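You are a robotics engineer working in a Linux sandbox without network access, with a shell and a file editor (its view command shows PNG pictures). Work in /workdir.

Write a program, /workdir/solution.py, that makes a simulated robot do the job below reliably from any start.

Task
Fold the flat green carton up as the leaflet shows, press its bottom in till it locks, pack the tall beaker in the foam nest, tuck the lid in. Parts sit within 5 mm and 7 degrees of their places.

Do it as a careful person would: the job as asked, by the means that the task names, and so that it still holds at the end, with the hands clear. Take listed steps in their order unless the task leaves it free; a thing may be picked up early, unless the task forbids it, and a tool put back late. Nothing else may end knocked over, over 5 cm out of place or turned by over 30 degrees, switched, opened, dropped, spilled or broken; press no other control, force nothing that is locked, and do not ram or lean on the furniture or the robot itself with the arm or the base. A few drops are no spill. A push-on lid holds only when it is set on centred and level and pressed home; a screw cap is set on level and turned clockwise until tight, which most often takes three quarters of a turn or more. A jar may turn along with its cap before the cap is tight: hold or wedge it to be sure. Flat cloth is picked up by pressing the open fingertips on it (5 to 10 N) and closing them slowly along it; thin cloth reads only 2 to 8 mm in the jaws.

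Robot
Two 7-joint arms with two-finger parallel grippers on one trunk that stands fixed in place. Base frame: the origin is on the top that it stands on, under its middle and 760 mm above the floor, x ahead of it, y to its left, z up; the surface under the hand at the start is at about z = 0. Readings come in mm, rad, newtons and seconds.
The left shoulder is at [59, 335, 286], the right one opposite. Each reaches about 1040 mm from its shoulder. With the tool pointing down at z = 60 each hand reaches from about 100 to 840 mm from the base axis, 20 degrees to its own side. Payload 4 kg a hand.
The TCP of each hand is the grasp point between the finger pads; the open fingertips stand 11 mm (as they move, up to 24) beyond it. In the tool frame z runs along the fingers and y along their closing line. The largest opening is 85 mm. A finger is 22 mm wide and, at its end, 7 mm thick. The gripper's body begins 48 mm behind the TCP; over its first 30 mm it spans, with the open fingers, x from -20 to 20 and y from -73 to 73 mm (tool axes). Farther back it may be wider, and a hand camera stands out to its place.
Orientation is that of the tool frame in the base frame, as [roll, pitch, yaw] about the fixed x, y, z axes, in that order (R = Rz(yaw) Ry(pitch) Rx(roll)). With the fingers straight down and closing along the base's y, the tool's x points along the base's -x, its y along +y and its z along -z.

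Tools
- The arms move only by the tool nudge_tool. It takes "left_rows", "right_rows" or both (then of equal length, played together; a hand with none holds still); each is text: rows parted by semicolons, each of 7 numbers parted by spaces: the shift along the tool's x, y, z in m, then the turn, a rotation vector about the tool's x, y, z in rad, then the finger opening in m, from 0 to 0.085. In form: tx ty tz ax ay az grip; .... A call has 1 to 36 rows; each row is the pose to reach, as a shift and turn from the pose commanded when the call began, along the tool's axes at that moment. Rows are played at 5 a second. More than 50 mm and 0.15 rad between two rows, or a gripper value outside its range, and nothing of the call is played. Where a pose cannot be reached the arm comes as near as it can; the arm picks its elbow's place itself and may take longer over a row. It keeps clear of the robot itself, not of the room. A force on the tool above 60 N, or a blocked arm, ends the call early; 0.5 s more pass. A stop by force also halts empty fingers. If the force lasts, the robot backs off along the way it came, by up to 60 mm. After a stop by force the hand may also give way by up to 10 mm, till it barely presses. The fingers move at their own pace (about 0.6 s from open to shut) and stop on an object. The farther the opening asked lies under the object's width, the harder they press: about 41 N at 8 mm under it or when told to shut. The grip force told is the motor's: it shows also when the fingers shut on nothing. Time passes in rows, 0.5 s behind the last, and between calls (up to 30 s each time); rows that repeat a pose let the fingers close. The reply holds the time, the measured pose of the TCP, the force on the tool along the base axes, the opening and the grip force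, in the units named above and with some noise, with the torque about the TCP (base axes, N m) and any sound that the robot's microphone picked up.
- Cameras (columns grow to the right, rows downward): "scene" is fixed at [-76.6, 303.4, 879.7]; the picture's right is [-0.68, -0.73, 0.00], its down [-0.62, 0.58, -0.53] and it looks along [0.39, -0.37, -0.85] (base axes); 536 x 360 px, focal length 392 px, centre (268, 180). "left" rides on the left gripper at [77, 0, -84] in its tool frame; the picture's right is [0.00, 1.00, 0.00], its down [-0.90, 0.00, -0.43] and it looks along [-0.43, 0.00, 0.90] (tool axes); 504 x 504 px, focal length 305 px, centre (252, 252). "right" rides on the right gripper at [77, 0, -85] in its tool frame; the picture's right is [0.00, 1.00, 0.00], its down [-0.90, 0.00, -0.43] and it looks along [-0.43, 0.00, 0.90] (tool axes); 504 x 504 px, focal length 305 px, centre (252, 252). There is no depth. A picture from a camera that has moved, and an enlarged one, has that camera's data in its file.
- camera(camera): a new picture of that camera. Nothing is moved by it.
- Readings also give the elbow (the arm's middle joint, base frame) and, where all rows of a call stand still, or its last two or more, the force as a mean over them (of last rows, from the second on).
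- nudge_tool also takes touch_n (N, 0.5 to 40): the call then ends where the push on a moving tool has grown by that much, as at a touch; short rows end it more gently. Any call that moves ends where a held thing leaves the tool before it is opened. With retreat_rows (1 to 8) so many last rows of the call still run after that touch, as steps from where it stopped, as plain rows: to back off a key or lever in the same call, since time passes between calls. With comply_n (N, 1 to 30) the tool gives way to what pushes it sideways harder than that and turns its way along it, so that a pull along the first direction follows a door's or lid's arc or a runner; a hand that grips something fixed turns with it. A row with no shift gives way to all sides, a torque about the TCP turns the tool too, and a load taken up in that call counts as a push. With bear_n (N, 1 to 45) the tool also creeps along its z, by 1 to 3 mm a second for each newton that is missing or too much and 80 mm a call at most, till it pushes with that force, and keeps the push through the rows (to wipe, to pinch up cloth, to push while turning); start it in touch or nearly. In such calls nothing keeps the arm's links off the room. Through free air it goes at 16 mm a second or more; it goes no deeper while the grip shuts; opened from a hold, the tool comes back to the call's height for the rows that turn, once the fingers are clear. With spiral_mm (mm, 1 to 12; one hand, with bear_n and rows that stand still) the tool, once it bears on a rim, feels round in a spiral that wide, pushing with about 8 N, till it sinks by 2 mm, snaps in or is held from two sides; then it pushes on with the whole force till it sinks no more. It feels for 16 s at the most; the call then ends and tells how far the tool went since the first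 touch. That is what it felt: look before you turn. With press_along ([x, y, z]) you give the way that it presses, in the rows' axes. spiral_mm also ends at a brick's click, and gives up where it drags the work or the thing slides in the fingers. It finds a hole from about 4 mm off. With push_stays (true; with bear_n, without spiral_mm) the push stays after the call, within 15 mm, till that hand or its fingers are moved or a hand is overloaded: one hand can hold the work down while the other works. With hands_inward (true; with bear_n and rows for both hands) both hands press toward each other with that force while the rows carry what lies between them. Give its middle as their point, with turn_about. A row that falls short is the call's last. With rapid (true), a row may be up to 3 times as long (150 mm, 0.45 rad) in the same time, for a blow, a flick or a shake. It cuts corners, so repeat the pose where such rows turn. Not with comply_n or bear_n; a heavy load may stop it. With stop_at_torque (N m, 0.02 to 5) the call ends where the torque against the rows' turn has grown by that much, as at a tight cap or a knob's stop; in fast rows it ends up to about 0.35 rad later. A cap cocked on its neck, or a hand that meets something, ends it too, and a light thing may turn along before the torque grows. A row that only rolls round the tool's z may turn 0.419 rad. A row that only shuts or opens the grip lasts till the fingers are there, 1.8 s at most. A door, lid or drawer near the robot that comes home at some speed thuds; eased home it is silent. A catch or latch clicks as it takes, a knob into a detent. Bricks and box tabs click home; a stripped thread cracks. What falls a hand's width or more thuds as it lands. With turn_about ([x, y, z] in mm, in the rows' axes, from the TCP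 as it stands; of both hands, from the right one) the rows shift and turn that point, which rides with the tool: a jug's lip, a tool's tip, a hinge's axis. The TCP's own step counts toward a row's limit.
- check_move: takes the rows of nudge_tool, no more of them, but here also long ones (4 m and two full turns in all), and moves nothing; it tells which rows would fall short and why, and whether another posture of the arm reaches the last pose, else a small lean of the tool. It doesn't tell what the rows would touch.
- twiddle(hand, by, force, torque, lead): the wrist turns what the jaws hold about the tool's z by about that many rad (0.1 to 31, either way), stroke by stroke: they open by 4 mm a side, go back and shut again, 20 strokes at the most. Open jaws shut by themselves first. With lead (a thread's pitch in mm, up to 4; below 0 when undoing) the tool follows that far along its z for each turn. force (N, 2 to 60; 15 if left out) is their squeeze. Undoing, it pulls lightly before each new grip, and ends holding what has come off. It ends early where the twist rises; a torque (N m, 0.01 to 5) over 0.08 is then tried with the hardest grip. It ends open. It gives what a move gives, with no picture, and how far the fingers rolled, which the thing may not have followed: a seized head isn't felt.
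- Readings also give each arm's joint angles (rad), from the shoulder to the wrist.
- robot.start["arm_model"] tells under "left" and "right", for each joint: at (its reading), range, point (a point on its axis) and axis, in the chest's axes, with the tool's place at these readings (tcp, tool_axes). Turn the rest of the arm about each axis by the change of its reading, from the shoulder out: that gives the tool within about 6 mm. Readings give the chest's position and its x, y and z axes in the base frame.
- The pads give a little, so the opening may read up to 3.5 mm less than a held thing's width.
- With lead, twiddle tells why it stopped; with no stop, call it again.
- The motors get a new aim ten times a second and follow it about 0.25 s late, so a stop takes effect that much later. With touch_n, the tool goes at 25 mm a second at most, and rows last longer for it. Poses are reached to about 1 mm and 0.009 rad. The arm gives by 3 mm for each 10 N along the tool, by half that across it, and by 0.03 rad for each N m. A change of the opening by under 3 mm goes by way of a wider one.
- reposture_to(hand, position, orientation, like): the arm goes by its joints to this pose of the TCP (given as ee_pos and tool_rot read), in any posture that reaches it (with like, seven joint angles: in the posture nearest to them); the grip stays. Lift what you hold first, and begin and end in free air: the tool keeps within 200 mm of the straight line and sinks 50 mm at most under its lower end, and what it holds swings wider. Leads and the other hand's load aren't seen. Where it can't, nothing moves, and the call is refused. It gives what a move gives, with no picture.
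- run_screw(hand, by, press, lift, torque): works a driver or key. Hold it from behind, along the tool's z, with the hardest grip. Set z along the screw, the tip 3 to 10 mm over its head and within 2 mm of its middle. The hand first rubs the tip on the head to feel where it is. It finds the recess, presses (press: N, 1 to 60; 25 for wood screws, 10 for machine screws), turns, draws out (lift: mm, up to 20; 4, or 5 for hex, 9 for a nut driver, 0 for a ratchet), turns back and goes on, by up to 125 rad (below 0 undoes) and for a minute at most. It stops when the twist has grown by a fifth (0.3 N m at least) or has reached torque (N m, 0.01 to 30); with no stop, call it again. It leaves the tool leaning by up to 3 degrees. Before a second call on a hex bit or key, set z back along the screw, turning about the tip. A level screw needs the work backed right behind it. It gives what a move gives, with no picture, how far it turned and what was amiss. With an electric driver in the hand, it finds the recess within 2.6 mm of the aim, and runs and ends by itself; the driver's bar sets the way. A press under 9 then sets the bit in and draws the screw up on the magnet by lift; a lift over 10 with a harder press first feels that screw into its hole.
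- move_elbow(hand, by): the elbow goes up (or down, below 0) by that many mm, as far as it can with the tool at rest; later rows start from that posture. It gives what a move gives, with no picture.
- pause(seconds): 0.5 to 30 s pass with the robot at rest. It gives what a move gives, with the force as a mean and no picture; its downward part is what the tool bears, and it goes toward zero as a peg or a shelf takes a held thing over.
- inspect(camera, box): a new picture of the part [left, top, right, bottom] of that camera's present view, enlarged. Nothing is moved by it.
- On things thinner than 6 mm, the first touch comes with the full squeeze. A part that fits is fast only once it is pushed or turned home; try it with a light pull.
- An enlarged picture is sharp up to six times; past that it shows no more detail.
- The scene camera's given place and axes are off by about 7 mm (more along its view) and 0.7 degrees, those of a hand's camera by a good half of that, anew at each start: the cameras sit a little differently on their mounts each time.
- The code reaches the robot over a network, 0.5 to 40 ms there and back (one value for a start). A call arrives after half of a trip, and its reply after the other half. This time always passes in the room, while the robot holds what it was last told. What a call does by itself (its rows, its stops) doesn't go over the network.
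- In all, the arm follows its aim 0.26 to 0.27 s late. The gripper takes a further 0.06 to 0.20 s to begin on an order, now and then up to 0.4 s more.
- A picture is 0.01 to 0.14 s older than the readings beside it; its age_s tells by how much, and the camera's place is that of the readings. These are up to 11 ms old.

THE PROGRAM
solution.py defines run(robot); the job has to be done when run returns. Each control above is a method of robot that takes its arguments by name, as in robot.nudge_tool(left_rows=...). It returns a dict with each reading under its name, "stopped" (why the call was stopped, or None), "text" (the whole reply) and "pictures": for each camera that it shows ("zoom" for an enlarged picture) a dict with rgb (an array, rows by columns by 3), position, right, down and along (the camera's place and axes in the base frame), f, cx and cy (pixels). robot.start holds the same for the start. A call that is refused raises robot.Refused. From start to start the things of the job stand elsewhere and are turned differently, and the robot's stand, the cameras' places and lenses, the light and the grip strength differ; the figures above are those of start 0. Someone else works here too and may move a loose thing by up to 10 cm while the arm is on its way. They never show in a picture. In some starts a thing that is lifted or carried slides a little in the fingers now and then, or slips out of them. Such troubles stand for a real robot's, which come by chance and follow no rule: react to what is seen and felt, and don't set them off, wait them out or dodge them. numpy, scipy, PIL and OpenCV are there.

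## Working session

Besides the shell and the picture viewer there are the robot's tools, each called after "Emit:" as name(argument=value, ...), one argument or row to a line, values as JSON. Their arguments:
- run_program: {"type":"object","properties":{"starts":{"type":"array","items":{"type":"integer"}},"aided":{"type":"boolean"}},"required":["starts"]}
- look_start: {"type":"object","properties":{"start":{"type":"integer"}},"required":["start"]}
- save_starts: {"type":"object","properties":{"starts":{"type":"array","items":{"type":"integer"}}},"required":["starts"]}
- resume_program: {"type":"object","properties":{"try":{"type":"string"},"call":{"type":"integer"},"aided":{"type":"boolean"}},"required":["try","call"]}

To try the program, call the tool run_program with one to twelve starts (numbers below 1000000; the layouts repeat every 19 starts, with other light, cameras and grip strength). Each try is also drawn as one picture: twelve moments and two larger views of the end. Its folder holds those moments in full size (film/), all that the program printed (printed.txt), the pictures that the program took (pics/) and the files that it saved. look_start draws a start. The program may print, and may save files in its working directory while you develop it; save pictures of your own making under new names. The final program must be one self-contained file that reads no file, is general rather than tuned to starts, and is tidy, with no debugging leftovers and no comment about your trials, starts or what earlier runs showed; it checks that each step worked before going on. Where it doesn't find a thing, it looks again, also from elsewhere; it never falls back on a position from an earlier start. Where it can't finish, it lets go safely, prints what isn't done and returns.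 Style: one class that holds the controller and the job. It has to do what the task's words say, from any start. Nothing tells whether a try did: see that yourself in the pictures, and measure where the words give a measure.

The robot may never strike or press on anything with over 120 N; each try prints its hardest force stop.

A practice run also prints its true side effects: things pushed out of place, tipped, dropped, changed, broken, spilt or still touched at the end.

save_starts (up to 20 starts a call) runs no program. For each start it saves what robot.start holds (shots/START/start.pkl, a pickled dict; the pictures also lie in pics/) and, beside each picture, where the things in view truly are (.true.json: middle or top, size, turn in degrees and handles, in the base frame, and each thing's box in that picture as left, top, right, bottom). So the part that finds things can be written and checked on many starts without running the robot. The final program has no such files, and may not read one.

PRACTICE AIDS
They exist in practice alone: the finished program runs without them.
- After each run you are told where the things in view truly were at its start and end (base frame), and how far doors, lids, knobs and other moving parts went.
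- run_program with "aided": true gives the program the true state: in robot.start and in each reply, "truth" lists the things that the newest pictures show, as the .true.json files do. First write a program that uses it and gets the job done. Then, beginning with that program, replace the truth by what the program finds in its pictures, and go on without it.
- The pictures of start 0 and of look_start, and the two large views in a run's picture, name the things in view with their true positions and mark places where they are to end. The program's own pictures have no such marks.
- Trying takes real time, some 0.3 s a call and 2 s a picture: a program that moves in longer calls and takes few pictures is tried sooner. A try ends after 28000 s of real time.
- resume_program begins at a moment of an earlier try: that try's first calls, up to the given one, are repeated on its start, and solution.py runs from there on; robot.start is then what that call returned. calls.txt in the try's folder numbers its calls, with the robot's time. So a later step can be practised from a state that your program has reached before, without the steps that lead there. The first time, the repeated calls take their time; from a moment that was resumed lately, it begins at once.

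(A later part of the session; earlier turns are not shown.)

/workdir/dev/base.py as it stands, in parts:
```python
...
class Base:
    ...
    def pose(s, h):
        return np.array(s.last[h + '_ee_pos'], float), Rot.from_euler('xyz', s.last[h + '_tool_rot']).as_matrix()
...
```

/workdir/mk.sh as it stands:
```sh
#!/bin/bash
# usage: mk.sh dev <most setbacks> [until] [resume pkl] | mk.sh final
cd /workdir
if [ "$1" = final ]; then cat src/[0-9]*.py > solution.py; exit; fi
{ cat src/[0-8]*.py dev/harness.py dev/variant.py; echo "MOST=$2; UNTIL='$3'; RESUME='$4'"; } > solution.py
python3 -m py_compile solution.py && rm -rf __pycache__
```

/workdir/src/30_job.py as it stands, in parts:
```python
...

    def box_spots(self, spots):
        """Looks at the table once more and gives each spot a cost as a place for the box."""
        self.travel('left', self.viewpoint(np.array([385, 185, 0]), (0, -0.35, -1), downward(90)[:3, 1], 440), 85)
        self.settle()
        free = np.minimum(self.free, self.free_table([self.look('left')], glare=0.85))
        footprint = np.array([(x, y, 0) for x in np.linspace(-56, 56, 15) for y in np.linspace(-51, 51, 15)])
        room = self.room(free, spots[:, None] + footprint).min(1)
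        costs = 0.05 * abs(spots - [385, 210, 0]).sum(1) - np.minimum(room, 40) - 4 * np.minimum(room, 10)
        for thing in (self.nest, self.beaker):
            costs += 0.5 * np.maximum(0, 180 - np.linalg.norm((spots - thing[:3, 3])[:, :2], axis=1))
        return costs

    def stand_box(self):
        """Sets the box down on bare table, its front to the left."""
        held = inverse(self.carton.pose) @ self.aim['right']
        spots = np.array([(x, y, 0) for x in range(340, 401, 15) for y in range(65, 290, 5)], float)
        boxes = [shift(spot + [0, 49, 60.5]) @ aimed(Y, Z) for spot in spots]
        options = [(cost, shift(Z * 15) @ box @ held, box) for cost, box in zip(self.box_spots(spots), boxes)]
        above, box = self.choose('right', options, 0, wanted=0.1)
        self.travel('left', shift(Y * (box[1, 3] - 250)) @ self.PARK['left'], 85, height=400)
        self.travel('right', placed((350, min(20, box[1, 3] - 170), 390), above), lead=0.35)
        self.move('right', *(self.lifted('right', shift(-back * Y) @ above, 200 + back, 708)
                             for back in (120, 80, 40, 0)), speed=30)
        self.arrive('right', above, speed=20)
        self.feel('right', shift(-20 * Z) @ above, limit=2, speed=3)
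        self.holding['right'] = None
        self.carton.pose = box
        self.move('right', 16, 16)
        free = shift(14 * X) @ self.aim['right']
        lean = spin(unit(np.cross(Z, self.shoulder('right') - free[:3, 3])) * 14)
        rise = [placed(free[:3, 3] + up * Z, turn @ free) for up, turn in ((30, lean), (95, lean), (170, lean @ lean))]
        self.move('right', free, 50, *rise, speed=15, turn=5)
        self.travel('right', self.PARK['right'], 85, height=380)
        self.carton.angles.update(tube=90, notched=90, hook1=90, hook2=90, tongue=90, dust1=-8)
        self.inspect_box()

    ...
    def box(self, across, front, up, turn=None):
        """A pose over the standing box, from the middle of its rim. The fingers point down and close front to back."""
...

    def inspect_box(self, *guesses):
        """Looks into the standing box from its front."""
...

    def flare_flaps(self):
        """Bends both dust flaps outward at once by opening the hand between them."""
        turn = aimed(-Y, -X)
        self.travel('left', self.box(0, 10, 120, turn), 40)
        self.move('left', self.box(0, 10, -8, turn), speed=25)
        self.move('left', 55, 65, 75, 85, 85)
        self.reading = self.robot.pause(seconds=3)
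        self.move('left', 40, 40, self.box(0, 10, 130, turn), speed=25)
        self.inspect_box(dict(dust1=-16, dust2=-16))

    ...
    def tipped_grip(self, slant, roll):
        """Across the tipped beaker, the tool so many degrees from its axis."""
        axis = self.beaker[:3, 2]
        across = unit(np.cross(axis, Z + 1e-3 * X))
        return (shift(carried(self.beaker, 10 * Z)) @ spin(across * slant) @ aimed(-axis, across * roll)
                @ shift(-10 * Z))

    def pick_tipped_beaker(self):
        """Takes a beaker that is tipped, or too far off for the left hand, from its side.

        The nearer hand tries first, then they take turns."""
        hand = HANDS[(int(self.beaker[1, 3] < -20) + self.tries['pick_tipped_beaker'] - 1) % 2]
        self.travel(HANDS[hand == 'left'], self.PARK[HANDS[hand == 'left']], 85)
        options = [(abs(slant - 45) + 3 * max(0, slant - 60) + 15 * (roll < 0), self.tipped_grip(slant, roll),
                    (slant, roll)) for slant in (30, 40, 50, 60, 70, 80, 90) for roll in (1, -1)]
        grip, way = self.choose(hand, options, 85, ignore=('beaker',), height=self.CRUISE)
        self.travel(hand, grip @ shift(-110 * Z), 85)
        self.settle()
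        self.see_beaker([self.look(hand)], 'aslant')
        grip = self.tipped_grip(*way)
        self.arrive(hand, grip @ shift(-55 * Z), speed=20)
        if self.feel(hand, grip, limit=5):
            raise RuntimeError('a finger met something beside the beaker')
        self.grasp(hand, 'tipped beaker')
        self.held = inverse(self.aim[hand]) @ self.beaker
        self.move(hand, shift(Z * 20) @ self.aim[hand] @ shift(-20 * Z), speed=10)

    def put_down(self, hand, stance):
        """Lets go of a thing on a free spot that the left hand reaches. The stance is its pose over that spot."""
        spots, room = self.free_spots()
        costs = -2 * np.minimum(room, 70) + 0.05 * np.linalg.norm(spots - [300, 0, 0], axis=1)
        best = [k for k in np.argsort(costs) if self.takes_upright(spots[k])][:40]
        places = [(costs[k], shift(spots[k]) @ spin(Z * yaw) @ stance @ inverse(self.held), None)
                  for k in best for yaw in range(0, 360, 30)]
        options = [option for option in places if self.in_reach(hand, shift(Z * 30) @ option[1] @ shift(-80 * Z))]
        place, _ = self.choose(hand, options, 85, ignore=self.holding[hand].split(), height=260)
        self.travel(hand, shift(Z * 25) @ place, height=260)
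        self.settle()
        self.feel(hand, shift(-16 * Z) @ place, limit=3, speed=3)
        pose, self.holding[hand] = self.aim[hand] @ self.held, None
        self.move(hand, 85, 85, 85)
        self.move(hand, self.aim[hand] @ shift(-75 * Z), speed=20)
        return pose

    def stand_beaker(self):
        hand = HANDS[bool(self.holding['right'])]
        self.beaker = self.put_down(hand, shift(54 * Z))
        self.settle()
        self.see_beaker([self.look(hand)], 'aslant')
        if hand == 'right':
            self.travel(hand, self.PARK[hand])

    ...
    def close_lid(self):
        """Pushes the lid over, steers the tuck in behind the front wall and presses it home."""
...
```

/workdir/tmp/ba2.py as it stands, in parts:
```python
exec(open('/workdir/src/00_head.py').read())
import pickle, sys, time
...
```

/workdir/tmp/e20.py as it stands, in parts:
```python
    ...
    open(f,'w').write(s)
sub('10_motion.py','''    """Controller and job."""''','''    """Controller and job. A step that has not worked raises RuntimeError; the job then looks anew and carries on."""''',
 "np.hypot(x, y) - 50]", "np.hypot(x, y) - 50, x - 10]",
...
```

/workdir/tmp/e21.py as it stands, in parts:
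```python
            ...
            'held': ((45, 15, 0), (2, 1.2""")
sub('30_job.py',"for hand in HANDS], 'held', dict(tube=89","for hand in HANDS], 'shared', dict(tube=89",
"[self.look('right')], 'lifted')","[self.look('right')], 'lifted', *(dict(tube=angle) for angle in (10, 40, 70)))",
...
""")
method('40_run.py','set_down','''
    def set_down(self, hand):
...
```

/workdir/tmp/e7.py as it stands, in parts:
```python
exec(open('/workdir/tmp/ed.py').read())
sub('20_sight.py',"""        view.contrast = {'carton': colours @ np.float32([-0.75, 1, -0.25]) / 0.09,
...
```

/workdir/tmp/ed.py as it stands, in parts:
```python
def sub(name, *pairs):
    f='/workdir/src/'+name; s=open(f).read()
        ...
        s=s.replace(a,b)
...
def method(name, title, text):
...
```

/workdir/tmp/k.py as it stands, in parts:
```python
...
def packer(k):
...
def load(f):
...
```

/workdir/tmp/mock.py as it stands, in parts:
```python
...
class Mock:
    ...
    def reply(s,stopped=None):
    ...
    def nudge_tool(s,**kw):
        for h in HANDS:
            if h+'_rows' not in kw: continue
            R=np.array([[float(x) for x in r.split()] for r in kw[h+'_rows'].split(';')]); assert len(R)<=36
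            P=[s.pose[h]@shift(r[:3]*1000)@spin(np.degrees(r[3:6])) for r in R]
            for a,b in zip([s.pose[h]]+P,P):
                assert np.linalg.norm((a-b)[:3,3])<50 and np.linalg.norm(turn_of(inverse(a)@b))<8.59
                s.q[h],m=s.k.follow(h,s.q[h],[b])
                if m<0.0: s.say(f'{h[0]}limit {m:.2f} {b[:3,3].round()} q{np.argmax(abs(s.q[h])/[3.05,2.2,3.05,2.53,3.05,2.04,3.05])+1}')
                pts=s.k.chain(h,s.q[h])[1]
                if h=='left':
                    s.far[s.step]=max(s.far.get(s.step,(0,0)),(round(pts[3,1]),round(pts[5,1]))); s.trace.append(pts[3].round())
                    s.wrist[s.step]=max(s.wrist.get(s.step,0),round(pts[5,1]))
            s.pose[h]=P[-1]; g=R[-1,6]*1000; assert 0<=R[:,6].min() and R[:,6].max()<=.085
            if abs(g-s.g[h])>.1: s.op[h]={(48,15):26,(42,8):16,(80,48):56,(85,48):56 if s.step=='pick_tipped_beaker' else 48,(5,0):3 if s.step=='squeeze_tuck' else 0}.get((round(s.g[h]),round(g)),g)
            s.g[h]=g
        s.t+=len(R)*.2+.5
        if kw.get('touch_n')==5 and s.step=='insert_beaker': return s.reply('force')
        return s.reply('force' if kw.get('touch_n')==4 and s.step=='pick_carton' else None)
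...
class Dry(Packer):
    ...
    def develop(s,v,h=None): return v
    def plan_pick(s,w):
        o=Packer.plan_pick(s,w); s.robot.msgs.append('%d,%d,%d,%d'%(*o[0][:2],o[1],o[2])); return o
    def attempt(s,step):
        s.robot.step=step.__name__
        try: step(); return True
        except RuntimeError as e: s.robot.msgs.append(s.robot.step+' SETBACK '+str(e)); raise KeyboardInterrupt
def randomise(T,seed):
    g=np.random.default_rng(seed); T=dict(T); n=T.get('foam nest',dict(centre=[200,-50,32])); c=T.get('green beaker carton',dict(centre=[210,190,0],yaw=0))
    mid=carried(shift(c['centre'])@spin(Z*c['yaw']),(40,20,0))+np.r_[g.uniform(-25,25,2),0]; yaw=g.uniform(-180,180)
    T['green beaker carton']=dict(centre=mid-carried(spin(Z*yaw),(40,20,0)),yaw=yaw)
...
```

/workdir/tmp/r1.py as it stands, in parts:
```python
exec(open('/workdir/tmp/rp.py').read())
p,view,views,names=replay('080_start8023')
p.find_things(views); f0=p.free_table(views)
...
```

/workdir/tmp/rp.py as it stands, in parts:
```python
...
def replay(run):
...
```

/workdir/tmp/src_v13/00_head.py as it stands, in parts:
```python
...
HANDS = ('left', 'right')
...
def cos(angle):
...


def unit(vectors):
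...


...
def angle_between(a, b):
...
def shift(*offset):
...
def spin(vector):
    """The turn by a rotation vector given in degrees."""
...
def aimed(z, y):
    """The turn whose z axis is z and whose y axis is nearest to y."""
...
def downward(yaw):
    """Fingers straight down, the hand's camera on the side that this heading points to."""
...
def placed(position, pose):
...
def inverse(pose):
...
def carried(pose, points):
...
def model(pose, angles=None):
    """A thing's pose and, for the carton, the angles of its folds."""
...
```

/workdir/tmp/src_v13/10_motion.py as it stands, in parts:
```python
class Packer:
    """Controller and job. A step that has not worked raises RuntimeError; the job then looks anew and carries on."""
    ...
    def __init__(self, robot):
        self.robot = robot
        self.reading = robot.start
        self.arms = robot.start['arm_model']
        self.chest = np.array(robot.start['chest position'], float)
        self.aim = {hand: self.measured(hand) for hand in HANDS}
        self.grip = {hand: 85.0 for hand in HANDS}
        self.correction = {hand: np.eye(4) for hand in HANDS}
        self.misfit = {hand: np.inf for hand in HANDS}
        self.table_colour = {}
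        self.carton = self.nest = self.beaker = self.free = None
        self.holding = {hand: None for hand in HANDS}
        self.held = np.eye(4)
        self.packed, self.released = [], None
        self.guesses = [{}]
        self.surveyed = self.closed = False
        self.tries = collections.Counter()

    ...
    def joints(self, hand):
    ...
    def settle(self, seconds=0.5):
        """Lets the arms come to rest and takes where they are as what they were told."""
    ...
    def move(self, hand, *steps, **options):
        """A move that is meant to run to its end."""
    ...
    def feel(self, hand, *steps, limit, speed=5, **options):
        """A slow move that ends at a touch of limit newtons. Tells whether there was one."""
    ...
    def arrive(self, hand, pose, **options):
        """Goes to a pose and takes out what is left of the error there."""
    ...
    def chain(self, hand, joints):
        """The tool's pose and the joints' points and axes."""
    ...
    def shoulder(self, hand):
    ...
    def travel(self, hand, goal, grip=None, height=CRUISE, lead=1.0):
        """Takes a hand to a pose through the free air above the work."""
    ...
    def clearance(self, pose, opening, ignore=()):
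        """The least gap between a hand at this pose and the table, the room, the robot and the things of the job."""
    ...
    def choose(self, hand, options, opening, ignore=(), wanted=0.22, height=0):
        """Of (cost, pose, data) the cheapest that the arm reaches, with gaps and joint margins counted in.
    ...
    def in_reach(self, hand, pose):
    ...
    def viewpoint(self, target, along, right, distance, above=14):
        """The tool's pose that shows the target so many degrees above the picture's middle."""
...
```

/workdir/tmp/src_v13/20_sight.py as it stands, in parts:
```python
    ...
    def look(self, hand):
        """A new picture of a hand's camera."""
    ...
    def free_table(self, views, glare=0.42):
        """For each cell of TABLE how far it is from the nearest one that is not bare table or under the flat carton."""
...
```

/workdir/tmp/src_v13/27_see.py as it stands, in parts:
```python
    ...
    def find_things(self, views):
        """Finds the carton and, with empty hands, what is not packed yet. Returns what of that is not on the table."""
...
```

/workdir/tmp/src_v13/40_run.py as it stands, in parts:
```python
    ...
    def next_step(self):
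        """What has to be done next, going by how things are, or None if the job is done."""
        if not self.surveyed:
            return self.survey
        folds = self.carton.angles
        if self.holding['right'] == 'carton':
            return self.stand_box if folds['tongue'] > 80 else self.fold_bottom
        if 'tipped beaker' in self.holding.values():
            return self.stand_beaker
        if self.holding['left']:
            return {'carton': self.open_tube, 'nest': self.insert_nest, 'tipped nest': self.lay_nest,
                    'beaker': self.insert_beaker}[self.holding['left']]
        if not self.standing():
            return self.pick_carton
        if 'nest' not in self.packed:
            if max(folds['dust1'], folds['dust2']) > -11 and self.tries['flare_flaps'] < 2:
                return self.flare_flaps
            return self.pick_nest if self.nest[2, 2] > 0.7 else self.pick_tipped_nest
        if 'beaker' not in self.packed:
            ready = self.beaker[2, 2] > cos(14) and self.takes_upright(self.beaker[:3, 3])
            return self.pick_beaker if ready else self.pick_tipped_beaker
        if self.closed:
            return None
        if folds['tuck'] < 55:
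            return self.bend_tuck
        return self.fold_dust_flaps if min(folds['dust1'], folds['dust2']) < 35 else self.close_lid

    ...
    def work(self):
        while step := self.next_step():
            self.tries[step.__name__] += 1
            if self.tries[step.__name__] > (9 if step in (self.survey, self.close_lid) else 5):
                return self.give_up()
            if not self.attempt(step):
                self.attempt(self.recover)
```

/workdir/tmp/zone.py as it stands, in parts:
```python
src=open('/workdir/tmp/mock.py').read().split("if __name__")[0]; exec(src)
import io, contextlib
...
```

```bash
cd /workdir && cat > tmp/e14.py <<'E'
exec(open('/workdir/tmp/ed.py').read())
method('30_job.py','box_spots','''
    def loose(self):
        """The poses of what is still to be packed."""
        return {kind: getattr(self, kind) for kind in ('nest', 'beaker') if kind not in self.packed}

    def spot_costs(self, spots, free):
        """What speaks against each spot as a place for the box: little bare table round it, and loose things."""
        footprint = np.array([(x, y, 0) for x in np.linspace(-56, 56, 15) for y in np.linspace(-51, 51, 15)])
        room = self.room(free, spots[:, None] + footprint).min(1)
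        costs = 0.05 * abs(spots - [385, 210, 0]).sum(1) - np.minimum(room, 40) - 4 * np.minimum(room, 10)
        for thing in self.loose().values():
            costs += 0.5 * np.maximum(0, 180 - np.linalg.norm((spots - thing[:3, 3])[:, :2], axis=1))
        return costs
''')
sub('30_job.py','''        held = inverse(self.carton.pose) @ self.aim['right']
        spots = np.array([(x, y, 0) for x in range(340''','''        self.travel('left', self.viewpoint(np.array([385, 185, 0]), (0, -0.35, -1), downward(90)[:3, 1], 440), 85)
        self.settle()
        free = np.minimum(self.free, self.free_table([self.look('left')], glare=0.85))
        held = inverse(self.carton.pose) @ self.aim['right']
        spots = np.array([(x, y, 0) for x in range(340''',
"zip(self.box_spots(spots), boxes)]","zip(self.spot_costs(spots, free), boxes)]",
'''        self.carton.pose = box
        self.move('right', 16, 16)
        free = shift(14 * X) @ self.aim['right']
        lean = spin(unit(np.cross(Z, self.shoulder('right') - free[:3, 3])) * 14)
        rise = [placed(free[:3, 3] + up * Z, turn @ free) for up, turn in ((30, lean), (95, lean), (170, lean @ lean))]
        self.move('right', free, 50, *rise, speed=15, turn=5)
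''','''        self.carton.pose, self.site = box, self.free
        self.move('right', 16, 16)
        off = shift(14 * X) @ self.aim['right']
        lean = spin(unit(np.cross(Z, self.shoulder('right') - off[:3, 3])) * 14)
        rise = [placed(off[:3, 3] + up * Z, turn @ off) for up, turn in ((30, lean), (95, lean), (170, lean @ lean))]
        self.move('right', off, 50, *rise, speed=15, turn=5)
''',
'''    def flare_flaps(self):''','''    def misplaced(self):
        """Whether the box has got to where the left hand cannot work it, or a loose thing too near it to be taken."""
        middle = self.box(0, 0, 0)[:2, 3]
        for kind, thing in self.loose().items():
            if np.linalg.norm(thing[:2, 3] - middle) < {'nest': 125, 'beaker': 98}[kind] + 60 * (thing[2, 2] < cos(14)):
                return True
        return not 305 < middle[0] < 425 or angle_between(self.carton.pose[:3, 2], Y) > 20

    def move_box(self):
        """Carries the box by its front wall, just over the table, to a better spot and turns its front to the left."""
        spots = np.array([(x, y, 0) for x in range(325, 401, 15) for y in range(30, 391, 10)], float)
        ways, costs = np.linspace(self.box(0, 0, 0)[:2, 3], spots[:, :2], 9), self.spot_costs(spots, self.site)
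        for thing in self.loose().values():
            gaps = np.linalg.norm(ways - thing[:2, 3], axis=2)
            costs += 3 * np.maximum(0, np.minimum(gaps[0], 130) - gaps.min(0))
        options = [(abs(lean) + 10 * (side < 0), self.box(0, 49, -18, aimed(-Y, -Z * side) @ spin(Y * lean))
                    @ shift(-24 * Z), None) for side in (1, -1) for lean in (0, -12, 12, -24, 24)]
        grip, _ = self.choose('left', options, 18, ignore=('box', 'lid'), height=self.CRUISE)
        held = inverse(grip) @ self.carton.pose
        place = shift(spots[costs.argmin()] + [0, 49, 60.5]) @ aimed(Y, Z) @ inverse(held)
        self.travel('left', shift(Z * 110) @ grip, 18)
        self.arrive('left', shift(Z * 30) @ grip, speed=20)
        if self.feel('left', grip, limit=3):
            raise RuntimeError('a finger landed on the box')
        self.move('left', 0, 0, 0)
        self.feel('left', shift(Z * 14) @ grip, shift(Z * 14) @ place, place, limit=4, turn=3)
        self.move('left', 18, 18)
        self.carton.pose = placed((*carried(self.aim['left'], held[:3, 3])[:2], 60.5), self.aim['left'] @ held)
        self.move('left', shift(Z * 110) @ self.aim['left'], speed=20)
        self.inspect_box()

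    def flare_flaps(self):''',
'''        The nearer hand tries first, then they take turns."""
        hand = HANDS[(int(self.beaker[1, 3] < -20) + self.tries['pick_tipped_beaker'] - 1) % 2]
''','''        The nearer hand tries first. Where that fails, they take turns."""
        failures = self.tries['pick_tipped_beaker'] - self.tries['stand_beaker'] - 1
        hand = HANDS[(int(self.beaker[1, 3] < -20) + failures) % 2]
''')
sub('00_head.py','self.carton = self.nest = self.beaker = self.free = None','self.carton = self.nest = self.beaker = None\n        self.free = self.site = None')
sub('40_run.py','''            return self.pick_carton
        if 'nest' not''','''            return self.pick_carton
        if self.closed:
            return None
        if self.misplaced() and self.tries['move_box'] < 3:
            return self.move_box
        if 'nest' not''','''        if self.closed:
            return None
        if folds['tuck']''','''        if folds['tuck']''')
E
python tmp/e14.py && cat src/*.py | awk 'length>120' 
cat > tmp/ck.py <<'E'
exec(open('/workdir/tmp/rp.py').read())
run='080_start8023'
p,view,views,names=replay(run)
p.find_things(views); p.site=p.free=p.free_table(views)
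p.carton=model(shift(392,220,0)@shift(0,49,60.5)@aimed(Y,Z),dict(tube=90,notched=90,hook1=90,hook2=90,tongue=90,dust1=-16,dust2=-16,lid=0,tuck=0)); p.packed=['nest']; p.released='nest'
p.nest=p.box(0,0,-94,aimed(Y,Z))
for c in (181,219):
    p.step='recover'; p.tries=collections.Counter(survey=1+(c>200),flare_flaps=1,recover=1,pick_tipped_beaker=int(c>200),stand_beaker=int(c>200)); p.grip=dict(left=48.,right=85.); p.holding=dict(left=None,right=None)
    pickle.dump({k:v for k,v in vars(p).items() if k!='robot'}|dict(calls=c,truth=[]),open(f'/workdir/runs/{run}/ckpt_{c}.pkl','wb'))
E
python tmp/ck.py && ./mk.sh dev 4 '' 080_start8023/ckpt_219.pkl; cat tmp/l.sh
```

```text
#!/bin/bash
# usage: l.sh <run dir pattern> <from regex> [width] [lines]
sed -n "/$2/,\$p" $(ls -d /workdir/runs/$1 | tail -1)/log.txt | sed -E 's/(hook|notched|tongue|tube|dust)[0-9]?=[-0-9]+ //g; s/ F \[.*op / op /; s/  +/ /g' | cut -c1-${3:-170} | head -${4:-40}Traceback (most recent call last):
  File "/workdir/tmp/e14.py", line 74, in <module>
    sub('00_head.py','self.carton = self.nest = self.beaker = self.free = None','self.carton = self.nest = self.beaker = None\n        self.free = self.site = None')
    ~~~^^^^^^^^^^^^^^^^^^^^^^^^^^^^^^^^^^^^^^^^^^^^^^^^^^^^^^^^^^^^^^^^^^^^^^^^^^^^^^^^^^^^^^^^^^^^^^^^^^^^^^^^^^^^^^^^^^^^^^^^^^^^^^^^^^^^^^^^^^^^^^^^^^^^^^^^^^^^^^
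  File "<string>", line 4, in sub
AssertionError: ('00_head.py', 'self.carton = self.nest = self.beaker = self.free = None')
```

```bash
cd /workdir && cat > tmp/e15.py <<'E'
exec(open('/workdir/tmp/ed.py').read())
sub('10_motion.py','self.carton = self.nest = self.beaker = self.free = None','self.carton = self.nest = self.beaker = None\n        self.free = self.site = None')
sub('40_run.py','''            return self.pick_carton
        if 'nest' not''','''            return self.pick_carton
        if self.closed:
            return None
        if self.misplaced() and self.tries['move_box'] < 3:
            return self.move_box
        if 'nest' not''','''        if self.closed:
            return None
        if folds['tuck']''','''        if folds['tuck']''')
E
python tmp/e15.py && cat src/*.py | awk 'length>120'; ./mk.sh dev 4 '' 080_start8023/ckpt_219.pkl
```

```text
(no output)
```

Emit:
resume_program(
  try="080_start8023",
  call=219,
  aided=true,
)

```text
start 8023: the program ran to its end; ended at 606 s after 147 calls; force stops 0; side effects: none; picture: runs/081_start8023/film.png
truly, at the start (base frame, mm): green beaker carton middle [228.0, 299.0, 0.0], turned -160.0 degrees; foam nest middle [166.0, -10.0, 31.0], turned 175.0 degrees; tall beaker middle [323.0, 46.0, 54.0], turned -111.0 degrees; tuck flap middle [569.0, 551.0, 141.0], turned to 87.0 degrees (shut 90.0, open 0.0); tuck flap middle [572.0, 79.0, 270.0], turned to 78.0 degrees (shut 90.0, open 0.0); second dust flap middle [614.0, 584.0, 121.0], turned to 82.0 degrees (shut 90.0, open 0.0); lid middle [618.0, 549.0, 135.0], turned to 72.0 degrees (shut 90.0, open -15.0); lid middle [459.0, 576.0, 32.0], turned to 6.8 degrees (shut 90.0, open -15.0); lid middle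 [456.0, 586.0, 30.0], turned to 6.2 degrees (shut 90.0, open -15.0); first dust flap middle [611.0, 515.0, 121.0], turned to 82.0 degrees (shut 90.0, open 0.0); lid middle [446.0, 568.0, 27.0], turned to 5.6 degrees (shut 90.0, open -15.0); front wall middle [566.0, 551.0, 58.0], turned to 90.0 degrees (shut 0.0, open 90.0); lid middle [431.0, 553.0, 25.0], turned to 5.1 degrees (shut 90.0, open -15.0); first dust flap middle [428.0, 681.0, 34.0], turned to 12.5 degrees (shut 90.0, open 0.0); tuck flap middle [570.0, 435.0, 133.0], turned to 86.0 degrees (shut 90.0, open 0.0); gift carton blank middle [350.0, 575.0, 38.0], turned -90.0 degrees
truly, at the end (base frame, mm): green beaker carton middle [387.0, 290.0, 60.0], turned 180.0 degrees; tall beaker middle [304.0, -94.0, 46.0], turned -101.0 degrees; boxed beaker leaflet middle [535.0, -153.0, 124.0], turned -90.0 degrees; count key middle [201.0, -111.0, 37.0], slid to -0.0 (shut 0.0, open 5.0); tally counter middle [215.0, -130.0, 23.0], turned -98.0 degrees; zero key middle [196.0, -149.0, 37.0], slid to -0.0 (shut 0.0, open 5.0); beaker board middle [289.0, 24.0, 4.0], turned -93.0 degrees; front wall middle [568.0, 79.0, 178.0], turned to 90.0 degrees (shut 0.0, open 90.0); check scale middle [285.0, -310.0, 9.0], turned -93.0 degrees; side wall middle [617.0, 24.0, 179.0], turned to 90.0 degrees (shut 0.0, open 90.0); first dust flap middle [615.0, 44.0, 242.0], turned to 80.0 degrees (shut 90.0, open 0.0); front wall middle [566.0, 85.0, 58.0], turned to 90.0 degrees (shut 0.0, open 90.0); foam offcut middle [465.0, -350.0, 7.0], turned -87.0 degrees; lid middle [622.0, 78.0, 259.0], turned to 67.0 degrees (shut 90.0, open -15.0); check scale tare button middle [196.0, -360.0, 19.0], slid to -0.0 (shut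 0.0, open 2.0); foam offcut middle [430.0, -425.0, 9.0], turned -57.0 degrees
truly, parts that move: tuck flap turns from 90 (shut) to 0 (open) degrees: 87 at the start, 87 to 87 on the way, 87 at the end; tuck flap turns from 90 (shut) to 0 (open) degrees: 78 at the start, 78 to 78 on the way, 78 at the end; second dust flap turns from 90 (shut) to 0 (open) degrees: 82 at the start, 80 to 84.5 on the way, 80 at the end; lid turns from 90 (shut) to -15 (open) degrees: 72 at the start, 72 to 72 on the way, 72 at the end; lid turns from 90 (shut) to -15 (open) degrees: 6.8 at the start, 6.8 to 6.8 on the way, 6.8 at the end; lid turns from 90 (shut) to -15 (open) degrees: 6.2 at the start, 6.2 to 6.2 on the way, 6.2 at the end; first dust flap turns from 90 (shut) to 0 (open) degrees: 82 at the start, 82 to 82 on the way, 82 at the end; lid turns from 90 (shut) to -15 (open) degrees: 5.6 at the start, 5.6 to 5.6 on the way, 5.6 at the end
survey: the beaker is not seen in the box
stand beaker: the left hand was stopped: a row fell short
survey: the carton is not seen on the table
pick beaker: a finger landed on the beaker
```

```bash
cd /workdir && tmp/l.sh '081_start8023' recover 230 70; ls runs/081_start8023/pics | grep png | tr '\n' ' '
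```

```text
recover call 219 t 390.7
 after c221 t394 ([399.0, 177.0, 60.0], 179.0, 90) op 62.2 84.6
survey call 221 t 394.0
 see c240 thin 0.88 0.21 0.13/5 0.11/4 0.40 0.26/19 0.21/14 err [-1.2 0.4 -0.7] [-0. 0. 0.] nest [-9. -6. -1.] 0 0 2 beaker [ 8. -126.4 26.7] 1 89
 see c244 cart standing 0.89/197 moved [ 0. 0. -0.] err [-1.1 0.4 -1.1] [0. 0. 0.] dust1=-23(-17)
 see c247 cart standing 0.91/202 moved [-0. 0. 0.] err [-1.2 0.4 -0.9] [0. 0. 0.] dust1=-24(-17)
SETBACK c247 the beaker is not seen in the box
 fail nest beaker c247 t428 ([399.0, 177.0, 60.0], 179.0, 90) op 85.2 84.6 ('nest', [401.0, 226.0, 28.0], 2) ('beaker', [314.0, 172.0, 28.0], 89)
 after c247 t428 ([399.0, 177.0, 60.0], 179.0, 90) op 85.2 84.6
recover call 247 t 428.0
 after c249 t431 ([399.0, 177.0, 60.0], 179.0, 90) op 85.2 84.6
survey call 249 t 431.4
 see c267 thin 0.85 0.27 0.19/11 0.24/17 0.34 0.52/80 0.52/80 err [-1.6 0.1 -0.9] [ 0. 0. -0.] dust1=-24(-17) nest [-9. -6. -1.] 0 0 2 beaker [-0.4 -0.2 0.5] 90 89
 see c271 cart standing 0.90/202 moved [0. 0. 0.] err [-1.3 0.2 -0.9] [ 0. 1. -0.] dust1=-24(-17)
 after c271 t461 ([399.0, 177.0, 60.0], 179.0, 90) op 85.2 84.6
move_box call 271 t 460.9
 JUMP carton (277, [401.0, 175.0, 60.0], 180.0, 90) (278, [387.0, 290.0, 61.0], 180.0, 90) nudge_tool
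 JUMP m nest (277, [401.0, 224.0, 28.0], -180.0, 2) (278, [387.0, 339.0, 28.0], -179.0, 2) nudge_tool
 see c283 cart standing 0.89/193 moved [-0. 0. -1.] err [-0.1 0.6 -0.7] [ 0. 0. -0.]
 after c283 t486 ([387.0, 290.0, 60.0], 180.0, 90) op 85.0 84.6
pick_tipped_beaker call 283 t 486.2
 see c287 beak aslant 0.75/26 moved [ 2. -2. -0.] beaker [-0.6 0.8 -0.5] 91 89
 after c293 t503 ([387.0, 290.0, 60.0], 180.0, 90) op 56.3 84.6
stand_beaker call 293 t 502.9
 call 297 nudge_tool ["left hand out of reach, approached as far as the arm can: row 2 (row 2: the arm would meet the robot's body; short by 3.0 mm and 0.0 rad)"]
 call 300 nudge_tool ["left hand out of reach, approached as far as the arm can: row 1 (row 1: the arm would meet the robot's body; short by 15.0 mm and 0.0 rad)"]
 SHORT [('left', [1.48, 1.29, -0.04, 2.16, 2.07, 1.72, -0.26], array([ 357.9, -109.2, 92.9]))]
SETBACK c301 the left hand was stopped: a row fell short
 fail nest beaker c301 t518 ([387.0, 290.0, 60.0], 180.0, 90) op 85.1 84.6 ('nest', [387.0, 339.0, 28.0], 2) ('beaker', [364.0, -111.0, 46.0], 0)
 after c301 t518 ([387.0, 290.0, 60.0], 180.0, 90) op 85.1 84.6
recover call 301 t 517.7
 call 303 nudge_tool ["left hand out of reach, approached as far as the arm can: row 3 (row 3: the arm would meet the robot's body; short by 15.0 mm and 0.0 rad)"]
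 SHORT [('left', [1.48, 1.29, -0.04, 2.16, 2.07, 1.72, -0.26], array([ 357.8, -109.2, 92.9]))]
 after c304 t521 ([387.0, 290.0, 60.0], 180.0, 90) op 85.1 84.6
survey call 304 t 520.9
 ELBOW 305 nudge_tool [ 8 478 674]
 ELBOW 323 nudge_tool [ -2 483 673]
 see c327 thin 0.30 err [-0.1 0.6 -0.7] [ 0. 0. -0.] nest [ 5. -119. -1.] -1 0 2 beaker [-52.6 280.8 -17.5] 91 0
SETBACK c327 the carton is not seen on the table
 fail nest beaker c327 t549 ([387.0, 290.0, 60.0], 180.0, 90) op 85.1 84.6 ('nest', [387.0, 339.0, 28.0], 2) ('beaker', [364.0, -111.0, 46.0], 0)
 after c327 t549 ([387.0, 290.0, 60.0], 180.0, 90) op 85.1 84.6
recover call 327 t 549.3
 after c330 t558 ([387.0, 290.0, 60.0], 180.0, 90) op 85.1 84.6
survey call 330 t 557.6
 see c350 thin 0.71 0.85 0.88/185 0.88/185 0.85 0.88/185 0.88/185 err [0.4 0.2 0.3] [-1. 0. 0.] nest [ 5. -119. -1.] -1 0 2 beaker [-0.9 -0.7 0.9] 0 0
 see c355 cart standing 0.91/204 moved [-0. 0. -1.] err [ 0.1 0.3 -0.6] [-0. 0. 0.]
 after c355 t590 ([387.0, 290.0, 60.0], 180.0, 90) op 85.1 84.6
pick_beaker call 355 t 590.3
 see c359 beak upright 0.88/39 moved [ 0. -1. -2.] beaker [-0.4 -1.3 -1.1] 0 0
 JUMP beaker (359, [364.0, -111.0, 46.0], -102.0, 0) (360, [304.0, -94.0, 46.0], -101.0, 0) nudge_tool
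SETBACK c364 a finger landed on the beaker
 fail nest beaker c364 t602 None op 80.2 84.6 ('nest', [387.0, 339.0, 28.0], 2) ('beaker', [304.0, -94.0, 46.0], 0)
 after c364 t602 None op 80.2 84.6
recover call 364 t 602.3
 after c366 t606 None op 85.5 84.6
survey call 366 t 605.7
 end nest beaker c366 t606 None op 85.5 84.6 ('nest', [387.0, 339.0, 28.0], 2) ('beaker', [304.0, -94.0, 46.0], 0)
UNFINISHED 605.7
264_left.png 265_right.png 269_left.png 270_right.png 273_left.png 274_right.png 278_left.png 279_right.png 283_left.png 286_left.png 294_left.png 295_right.png 298_left.png 299_right.png 302_left.png 303_right.png 306_left.png 307_right.png 312_left.png 325_left.png 329_left.png 354_left.png 355_right.png 361_left.png 362_right.png 365_left.png 366_right.png 370_left.png 371_right.png 380_left.png 381_right.png 386_left.png 387_right.png 390_left.png 391_right.png 394_left.png 395_right.png 400_left.png 404_left.png 
```

```bash
cd /workdir && cat > tmp/e16.py <<'E'
exec(open('/workdir/tmp/ed.py').read())
sub('30_job.py','''        places = [(costs[k], shift(spots[k]) @ spin(Z * yaw) @ stance @ inverse(self.held), None)
                  for k in best for yaw in range(0, 360, 30)]
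        options = [option for option in places if self.in_reach(hand, shift(Z * 30) @ option[1] @ shift(-80 * Z))]
        place, _ = self.choose(hand, options, 85, ignore=self.holding[hand].split(), height=260)
''','''        options, ignore = [], self.holding[hand].split()
        for k, yaw in itertools.product(best, range(0, 360, 30)):
            place = shift(spots[k]) @ spin(Z * yaw) @ stance @ inverse(self.held)
            off = shift(Z * 30) @ place @ shift(-80 * Z)
            if self.in_reach(hand, off):
                options.append((costs[k] + 2 * max(0, 40 - self.clearance(off, 85, ignore)), place, None))
        place, _ = self.choose(hand, options, 85, ignore, height=260)
''')
sub('40_run.py','(9 if step in (self.survey, self.close_lid) else 5)',"{'survey': 14, 'close_lid': 9}.get(step.__name__, 5)")
E
python tmp/e16.py; ls runs/081_start8023/*.pkl | grep ckpt; cat > tmp/q.py <<'E'
exec(open('/workdir/tmp/k.py').read())
p=packer(5); vars(p).update(pickle.load(open('/workdir/runs/081_start8023/ckpt_301_recover.pkl','rb')))
t=p.aim['left']; print(t[:3,3],t[:3,2].round(2).tolist(),t[:3,0].round(2).tolist(),p.chain('left',p.joints('left'))[1].round())
print(p.chain('right',p.joints('right'))[1].round())
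print([p.clearance(t@shift(-d*Z),85,('beaker',)).round() for d in (-20,0,30,60)])
E
python tmp/q.py
```

```text
runs/081_start8023/ckpt_219_recover.pkl
runs/081_start8023/ckpt_221_survey.pkl
runs/081_start8023/ckpt_247_recover.pkl
runs/081_start8023/ckpt_249_survey.pkl
runs/081_start8023/ckpt_271_move_box.pkl
runs/081_start8023/ckpt_283_pick_tipped_beaker.pkl
runs/081_start8023/ckpt_293_stand_beaker.pkl
runs/081_start8023/ckpt_301_recover.pkl
runs/081_start8023/ckpt_304_survey.pkl
runs/081_start8023/ckpt_327_recover.pkl
runs/081_start8023/ckpt_330_survey.pkl
runs/081_start8023/ckpt_355_pick_beaker.pkl
runs/081_start8023/ckpt_364_recover.pkl
runs/081_start8023/ckpt_366_survey.pkl
[ 357.9 -109.2   92.9] [0.91, -0.42, -0.03] [-0.03, 0.01, -1.0] [[ 60. 330. 158.]
 [ 65. 331. 286.]
 [ 90. 130. 344.]
 [102. -72. 403.]
 [ 84. -10. 205.]
 [ 78.  21. 104.]
 [229. -49.  98.]]
[[  60. -330.  158.]
 [  59. -335.  286.]
 [  65. -342.  496.]
 [  73. -337.  706.]
 [ 277. -377.  708.]
 [ 381. -400.  709.]
 [ 380. -400.  542.]]
[np.float64(-22.0), np.float64(-37.0), np.float64(-54.0), np.float64(-57.0)]
```

```bash
cd /workdir && cat > tmp/e17.py <<'E'
exec(open('/workdir/tmp/ed.py').read())
sub('30_job.py','''        """Across the tipped beaker, the tool so many degrees from its axis."""''','''        """Across the tipped beaker, the tool so many degrees from its axis. With roll 1 the camera is on its mouth's side."""'''.replace(" With roll 1 the camera is on its mouth's side."," Roll 1 has the camera to its mouth."),
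'''        return (shift(carried(self.beaker, 10 * Z)) @ spin(across * slant) @ aimed(-axis, across * roll)
                @ shift(-10 * Z))
''','''        spot = carried(self.beaker, (10 + 0.4 * max(0, slant - 50)) * Z)
        return shift(spot) @ spin(across * slant) @ aimed(-axis, across * roll) @ shift(-10 * Z)
''','''        options = [(abs(slant - 45) + 3 * max(0, slant - 60) + 15 * (roll < 0), self.tipped_grip(slant, roll),
                    (slant, roll)) for slant in (30, 40, 50, 60, 70, 80, 90) for roll in (1, -1)]
''','''        ways = [(slant, 1) for slant in range(30, 91, 10)] + [(slant, -1) for slant in (30, 40, 50, 60)]
        options = [(abs(slant - 45) + 3 * max(0, slant - 60) + 15 * (roll < 0), self.tipped_grip(slant, roll),
                    (slant, roll)) for slant, roll in ways]
''','''        hand = HANDS[bool(self.holding['right'])]
        self.beaker = self.put_down(hand, shift(54 * Z))
''','''        """Stands the beaker up. A hand that would lie too low for that lets it go leaning a little."""
        hand, back = HANDS[bool(self.holding['right'])], -self.held[2, :3]
        lean = spin(unit(np.cross(back, Z)) * np.clip(angle_between(back, Z) - 52, 0, 11))
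        self.beaker = shift(self.put_down(hand, shift(54 * Z) @ lean)[:3, 3])
''')
E
python tmp/e17.py; cat src/*.py | awk 'length>120'; sed -i 's/s.free_table(s,v,glare=0)/&/' tmp/mock.py; python - <<'E'
s=open('/workdir/tmp/mock.py').read()
s=s.replace("        if kw.get('touch_n')==5 and s.step=='insert_beaker'","        if s.step=='close_lid' and kw.get('touch_n')==3: s.pose['left'][2,3]-=20; return s.reply('force')\n        if kw.get('touch_n')==5 and s.step=='insert_beaker'")
s=s.replace("    def plan_pick(s,w):","""    def close_lid(s): s.closed=True
    def grasp(s,hand,kind):
        Packer.grasp(s,hand,kind)
        if kind=='tipped beaker': s.robot.msgs.append('%s:%d,%d,c%d'%(hand[0],angle_between(-s.aim[hand][:3,2],s.beaker[:3,2]),np.sign(s.aim[hand][:3,0]@s.beaker[:3,2]),s.clearance(s.aim[hand],85,('beaker',))))
    def feel(s,hand,*a,**k):
        out=Packer.feel(s,hand,*a,**k)
        if s.robot.step=='stand_beaker': s.robot.msgs.append(':stand c%d'%s.clearance(shift(8*Z)@s.aim[hand],85,('beaker',)))
        return out
    def plan_pick(s,w):""")
s=s.replace("except RuntimeError as e: s.robot.msgs.append(s.robot.step+' SETBACK '+str(e)); raise KeyboardInterrupt","""except RuntimeError as e:
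            s.robot.msgs.append(s.robot.step+' SETBACK '+str(e))
            if s.robot.step=='pick_tipped_beaker' and s.tries[s.robot.step]<2: return True
            raise KeyboardInterrupt""")
s=s.replace("    def attempt(s,step):\n","    def attempt(s,step):\n        if step.__name__=='move_box': s.robot.msgs.append(':MOVE')\n")
open('/workdir/tmp/mock.py','w').write(s)
E
(python tmp/mock.py $(seq 0 18) > tmp/m1.txt 2>&1 &  python tmp/mock.py $(seq 19 60) > tmp/m2.txt 2>&1; wait); cat tmp/m1.txt tmp/m2.txt | sed -E 's/ up [0-9]+ \{[^}]*\} \{[^}]*\}//; s/ cpu[0-9]+//' | cut -c1-200
```

```text
0 True 299 [344 -71] 0 -138 pick_carton:llimit -0.01 [367 27 251.] q7
1 True 307 [333 -46] 0 85 
2 True 295 [ 418 -169] 0 -132 
3 True 339 [478 -95] 41 85 r:50,-1,c12 | :stand c36
4 True 338 [ 320 -261] 89 2 r:60,1,c11 | :stand c35
5 True 302 [323  46] 0 -111 
6 True 296 [389  11] 0 137 
7 True 311 [371  66] 0 52 
8 True 314 [439 134] 0 -166 
9 True 313 [ 340 -157] 0 87 
10 True 305 [326 -71] 0 -165 
11 True 301 [336  36] 0 90 
12 True 290 [ 393 -141] 0 -90 
13 True 295 [366  45] 0 104 
14 True 301 [351  91] 0 -157 
15 True 287 [372  25] 0 92 
16 True 298 [303 -68] 0 -70 
17 True 319 [319  87] 0 69 
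18 True 360 [ 467 -102] 54 -108 r:59,-1,c15 | :stand c35
19 True 343 [ 383 -114] 90 150 r:50,1,c32 | stand_beaker:rlimit -0.00 [355 -3 78.] q7 | :stand c52
22 True 359 [ 511 -139] 0 0 r:29,1,c-81 | :stand c50
23 True 341 [ 289 -245] 90 -11 r:60,1,c8 | stand_beaker:rlimit -0.00 [208 45 81.] q7 | :stand c64
24 True 334 [ 265 -143] 90 115 pick_carton:llimit -0.00 [267 145 95.] q7 | r:60,1,c8 | :stand c52
26 True 354 [346  59] 90 -117 l:50,-1,c37 | :stand c-8
27 True 336 [349  87] 90 160 l:79,1,c21 | stand_beaker:llimit -0.09 [310 435 101.] q7 | :stand c-24 | pick_beaker:llimit -0.02 [310 365 132.] q7
28 True 331 [ 421 -334] 90 103 r:60,-1,c19 | :stand c35
29 True 356 [ 318 -326] 90 -94 pick_carton:lREPOSTURE [180 -20 200.] | fold_bottom:llimit -0.03 [435 153 425.] q6 | r:60,1,c8 | stand_beaker:rlimit -0.00 [385 -46 70.] q7 | :stand c48
32 True 330 [397  79] 90 -15 l:60,1,c-46 | :stand c48
33 True 335 [384  31] 90 6 l:60,-1,c-15 | :stand c-9
35 True 331 [ 413 -239] 90 146 r:60,-1,c40 | :stand c35
36 True 331 [417  33] 90 -129 l:40,-1,c25 | :stand c18
37 True 334 [ 336 -164] 90 -141 r:89,1,c44 | stand_beaker:rREPOSTURE [340 30 260.] | stand_beaker:rlimit -0.04 [340 30 222.] q7 | :stand c9
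38 True 343 [ 339 -254] 90 -6 r:60,1,c2 | stand_beaker:rlimit -0.00 [208 45 81.] q7 | :stand c52
39 True 336 [352   5] 90 60 l:69,1,c-5 | :stand c43 | pick_beaker:llimit -0.07 [220 56 300.] q6
40 True 338 [ 363 -168] 90 83 r:50,1,c21 | stand_beaker:rlimit -0.00 [385 -18 54.] q7 | :stand c47
41 True 326 [ 390 -134] 90 44 r:60,1,c-10 | stand_beaker:rlimit -0.00 [208 45 81.] q7 | :stand c52
42 True 337 [ 408 -331] 90 -18 r:60,1,c-54 | stand_beaker:rlimit -0.00 [208 45 81.] q7 | :stand c64
43 True 337 [356  18] 90 -18 l:60,1,c-7 | :stand c52
45 True 344 [357 -95] 90 62 pick_carton:llimit -0.01 [458 323 120.] q7 | pick_carton:lREPOSTURE [390 110 420.] | pick_nest:llimit -0.00 [193 62 93.] q7 | r:60,1,c8 | :stand c25
46 True 359 [407 120] 90 89 :MOVE | l:69,1,c-6 | :stand c43 | pick_beaker:llimit -0.09 [310 -19 184.] q6 | pick_beaker:lREPOSTURE [310 50 300.]
47 True 330 [ 415 -170] 90 -115 r:60,-1,c36 | :stand c35
48 True 348 [ 345 -259] 90 -104 pick_carton:lREPOSTURE [192 -16 200.] | fold_bottom:llimit -0.01 [435 153 425.] q6 | r:40,1,c-35 | :stand c57
49 True 355 [ 429 -160] 90 -140 r:69,1,c29 | stand_beaker:rlimit -0.00 [208 106 81.] q7 | :stand c43
50 True 332 [ 385 -170] 90 -84 r:60,-1,c37 | :stand c35
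51 True 335 [ 381 -159] 90 -3 r:60,1,c-36 | :stand c42
52 True 346 [331  37] 90 161 insert_nest:llimit -0.00 [332 325 176.] q4 | l:69,1,c29 | :stand c43 | pick_beaker:llimit -0.05 [310 -34 127.] q6
53 True 322 [399  84] 90 97 l:40,1,c-54 | :stand c64
55 True 351 [420 -44] 90 -3 r:60,-1,c-37 | :stand c-9
56 True 355 [ 314 -202] 90 -86 r:50,1,c-12 | stand_beaker:rlimit -0.00 [209 58 63.] q7 | :stand c52
57 True 339 [ 380 -267] 90 -59 r:60,1,c8 | stand_beaker:rlimit -0.00 [208 45 81.] q7 | :stand c64
59 True 362 [ 427 -243] 90 156 r:69,1,c29 | stand_beaker:rREPOSTURE [340 -45 260.] | stand_beaker:rlimit -0.01 [340 -45 141.] q7 | :stand c43
```

```bash
cd /workdir && ./mk.sh dev 9 '' 081_start8023/ckpt_283_pick_tipped_beaker.pkl
```

```text
(no output)
```

Emit:
resume_program(
  try="081_start8023",
  call=283,
  aided=true,
)

```text
start 8023: the program ran to its end; ended at 745 s after 169 calls; force stops 0; side effects: none; picture: runs/082_start8023/film.png
truly, at the start (base frame, mm): green beaker carton middle [228.0, 299.0, 0.0], turned -160.0 degrees; foam nest middle [166.0, -10.0, 31.0], turned 175.0 degrees; tall beaker middle [323.0, 46.0, 54.0], turned -111.0 degrees; tuck flap middle [569.0, 551.0, 141.0], turned to 87.0 degrees (shut 90.0, open 0.0); tuck flap middle [572.0, 79.0, 270.0], turned to 78.0 degrees (shut 90.0, open 0.0); second dust flap middle [614.0, 584.0, 121.0], turned to 82.0 degrees (shut 90.0, open 0.0); lid middle [618.0, 549.0, 135.0], turned to 72.0 degrees (shut 90.0, open -15.0); lid middle [459.0, 576.0, 32.0], turned to 6.8 degrees (shut 90.0, open -15.0); lid middle [456.0, 586.0, 30.0], turned to 6.2 degrees (shut 90.0, open -15.0); first dust flap middle [611.0, 515.0, 121.0], turned to 82.0 degrees (shut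 90.0, open 0.0); lid middle [446.0, 568.0, 27.0], turned to 5.6 degrees (shut 90.0, open -15.0); front wall middle [566.0, 551.0, 58.0], turned to 90.0 degrees (shut 0.0, open 90.0); lid middle [431.0, 553.0, 25.0], turned to 5.1 degrees (shut 90.0, open -15.0); first dust flap middle [428.0, 681.0, 34.0], turned to 12.5 degrees (shut 90.0, open 0.0); tuck flap middle [570.0, 435.0, 133.0], turned to 86.0 degrees (shut 90.0, open 0.0); gift carton blank middle [350.0, 575.0, 38.0], turned -90.0 degrees
truly, at the end (base frame, mm): tuck flap middle [557.0, 313.0, 235.0], turned to 63.0 degrees (shut 90.0, open 0.0); green beaker carton lid middle [388.0, 332.0, 120.0], turned to 90.1 degrees (shut 90.0, open 0.0); green beaker carton first dust flap middle [353.0, 338.0, 119.0], turned to 90.0 degrees (shut 90.0, open 0.0); green beaker carton tuck flap middle [392.0, 380.0, 110.0], turned to 89.4 degrees (shut 90.0, open 0.0); front wall middle [561.0, 313.0, 178.0], turned to 89.9 degrees (shut 0.0, open 90.0); lid middle [610.0, 313.0, 242.0], turned to 87.2 degrees (shut 90.0, open -15.0); tuck flap middle [570.0, 196.0, 267.0], turned to 87.0 degrees (shut 90.0, open 0.0); other side wall middle [612.0, 367.0, 180.0], turned to 89.9 degrees (shut 0.0, open 90.0); green beaker carton front wall middle [391.0, 381.0, 58.0], turned to 89.3 degrees (shut 90.0, open 4.0); tuck flap middle [570.0, 435.0, 133.0], turned to 86.0 degrees (shut 90.0, open 0.0); green beaker carton side wall middle [333.0, 337.0, 59.0], turned to 89.3 degrees (shut 90.0, open 4.0); green beaker carton other side wall middle [442.0, 327.0, 59.0], turned to 89.3 degrees (shut 90.0, open 4.0); second dust flap middle [613.0, 231.0, 242.0], turned to 80.0 degrees (shut 90.0, open 0.0); tuck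 flap middle [563.0, 317.0, 111.0], turned to 58.0 degrees (shut 90.0, open 0.0); front wall middle [566.0, 196.0, 178.0], turned to 89.9 degrees (shut 0.0, open 90.0); notched bottom flap middle [591.0, 313.0, 122.0], turned to 89.9 degrees (shut 90.0, open 0.0)
truly, parts that move: tuck flap turns from 90 (shut) to 0 (open) degrees: 87 at the start, 87 to 87 on the way, 87 at the end; tuck flap turns from 90 (shut) to 0 (open) degrees: 78 at the start, 78 to 78 on the way, 78 at the end; second dust flap turns from 90 (shut) to 0 (open) degrees: 82 at the start, 80 to 82 on the way, 80 at the end; lid turns from 90 (shut) to -15 (open) degrees: 72 at the start, 72 to 72 on the way, 72 at the end; lid turns from 90 (shut) to -15 (open) degrees: 6.8 at the start, 6.8 to 6.8 on the way, 6.8 at the end; lid turns from 90 (shut) to -15 (open) degrees: 6.2 at the start, 6.2 to 6.2 on the way, 6.2 at the end; first dust flap turns from 90 (shut) to 0 (open) degrees: 82 at the start, 82 to 82 on the way, 82 at the end; lid turns from 90 (shut) to -15 (open) degrees: 5.6 at the start, 5.6 to 5.6 on the way, 5.6 at the end
stand beaker: it found no way there; nothing moved
survey: the carton is not seen on the table
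pick beaker: the fingers did not get the beaker
```

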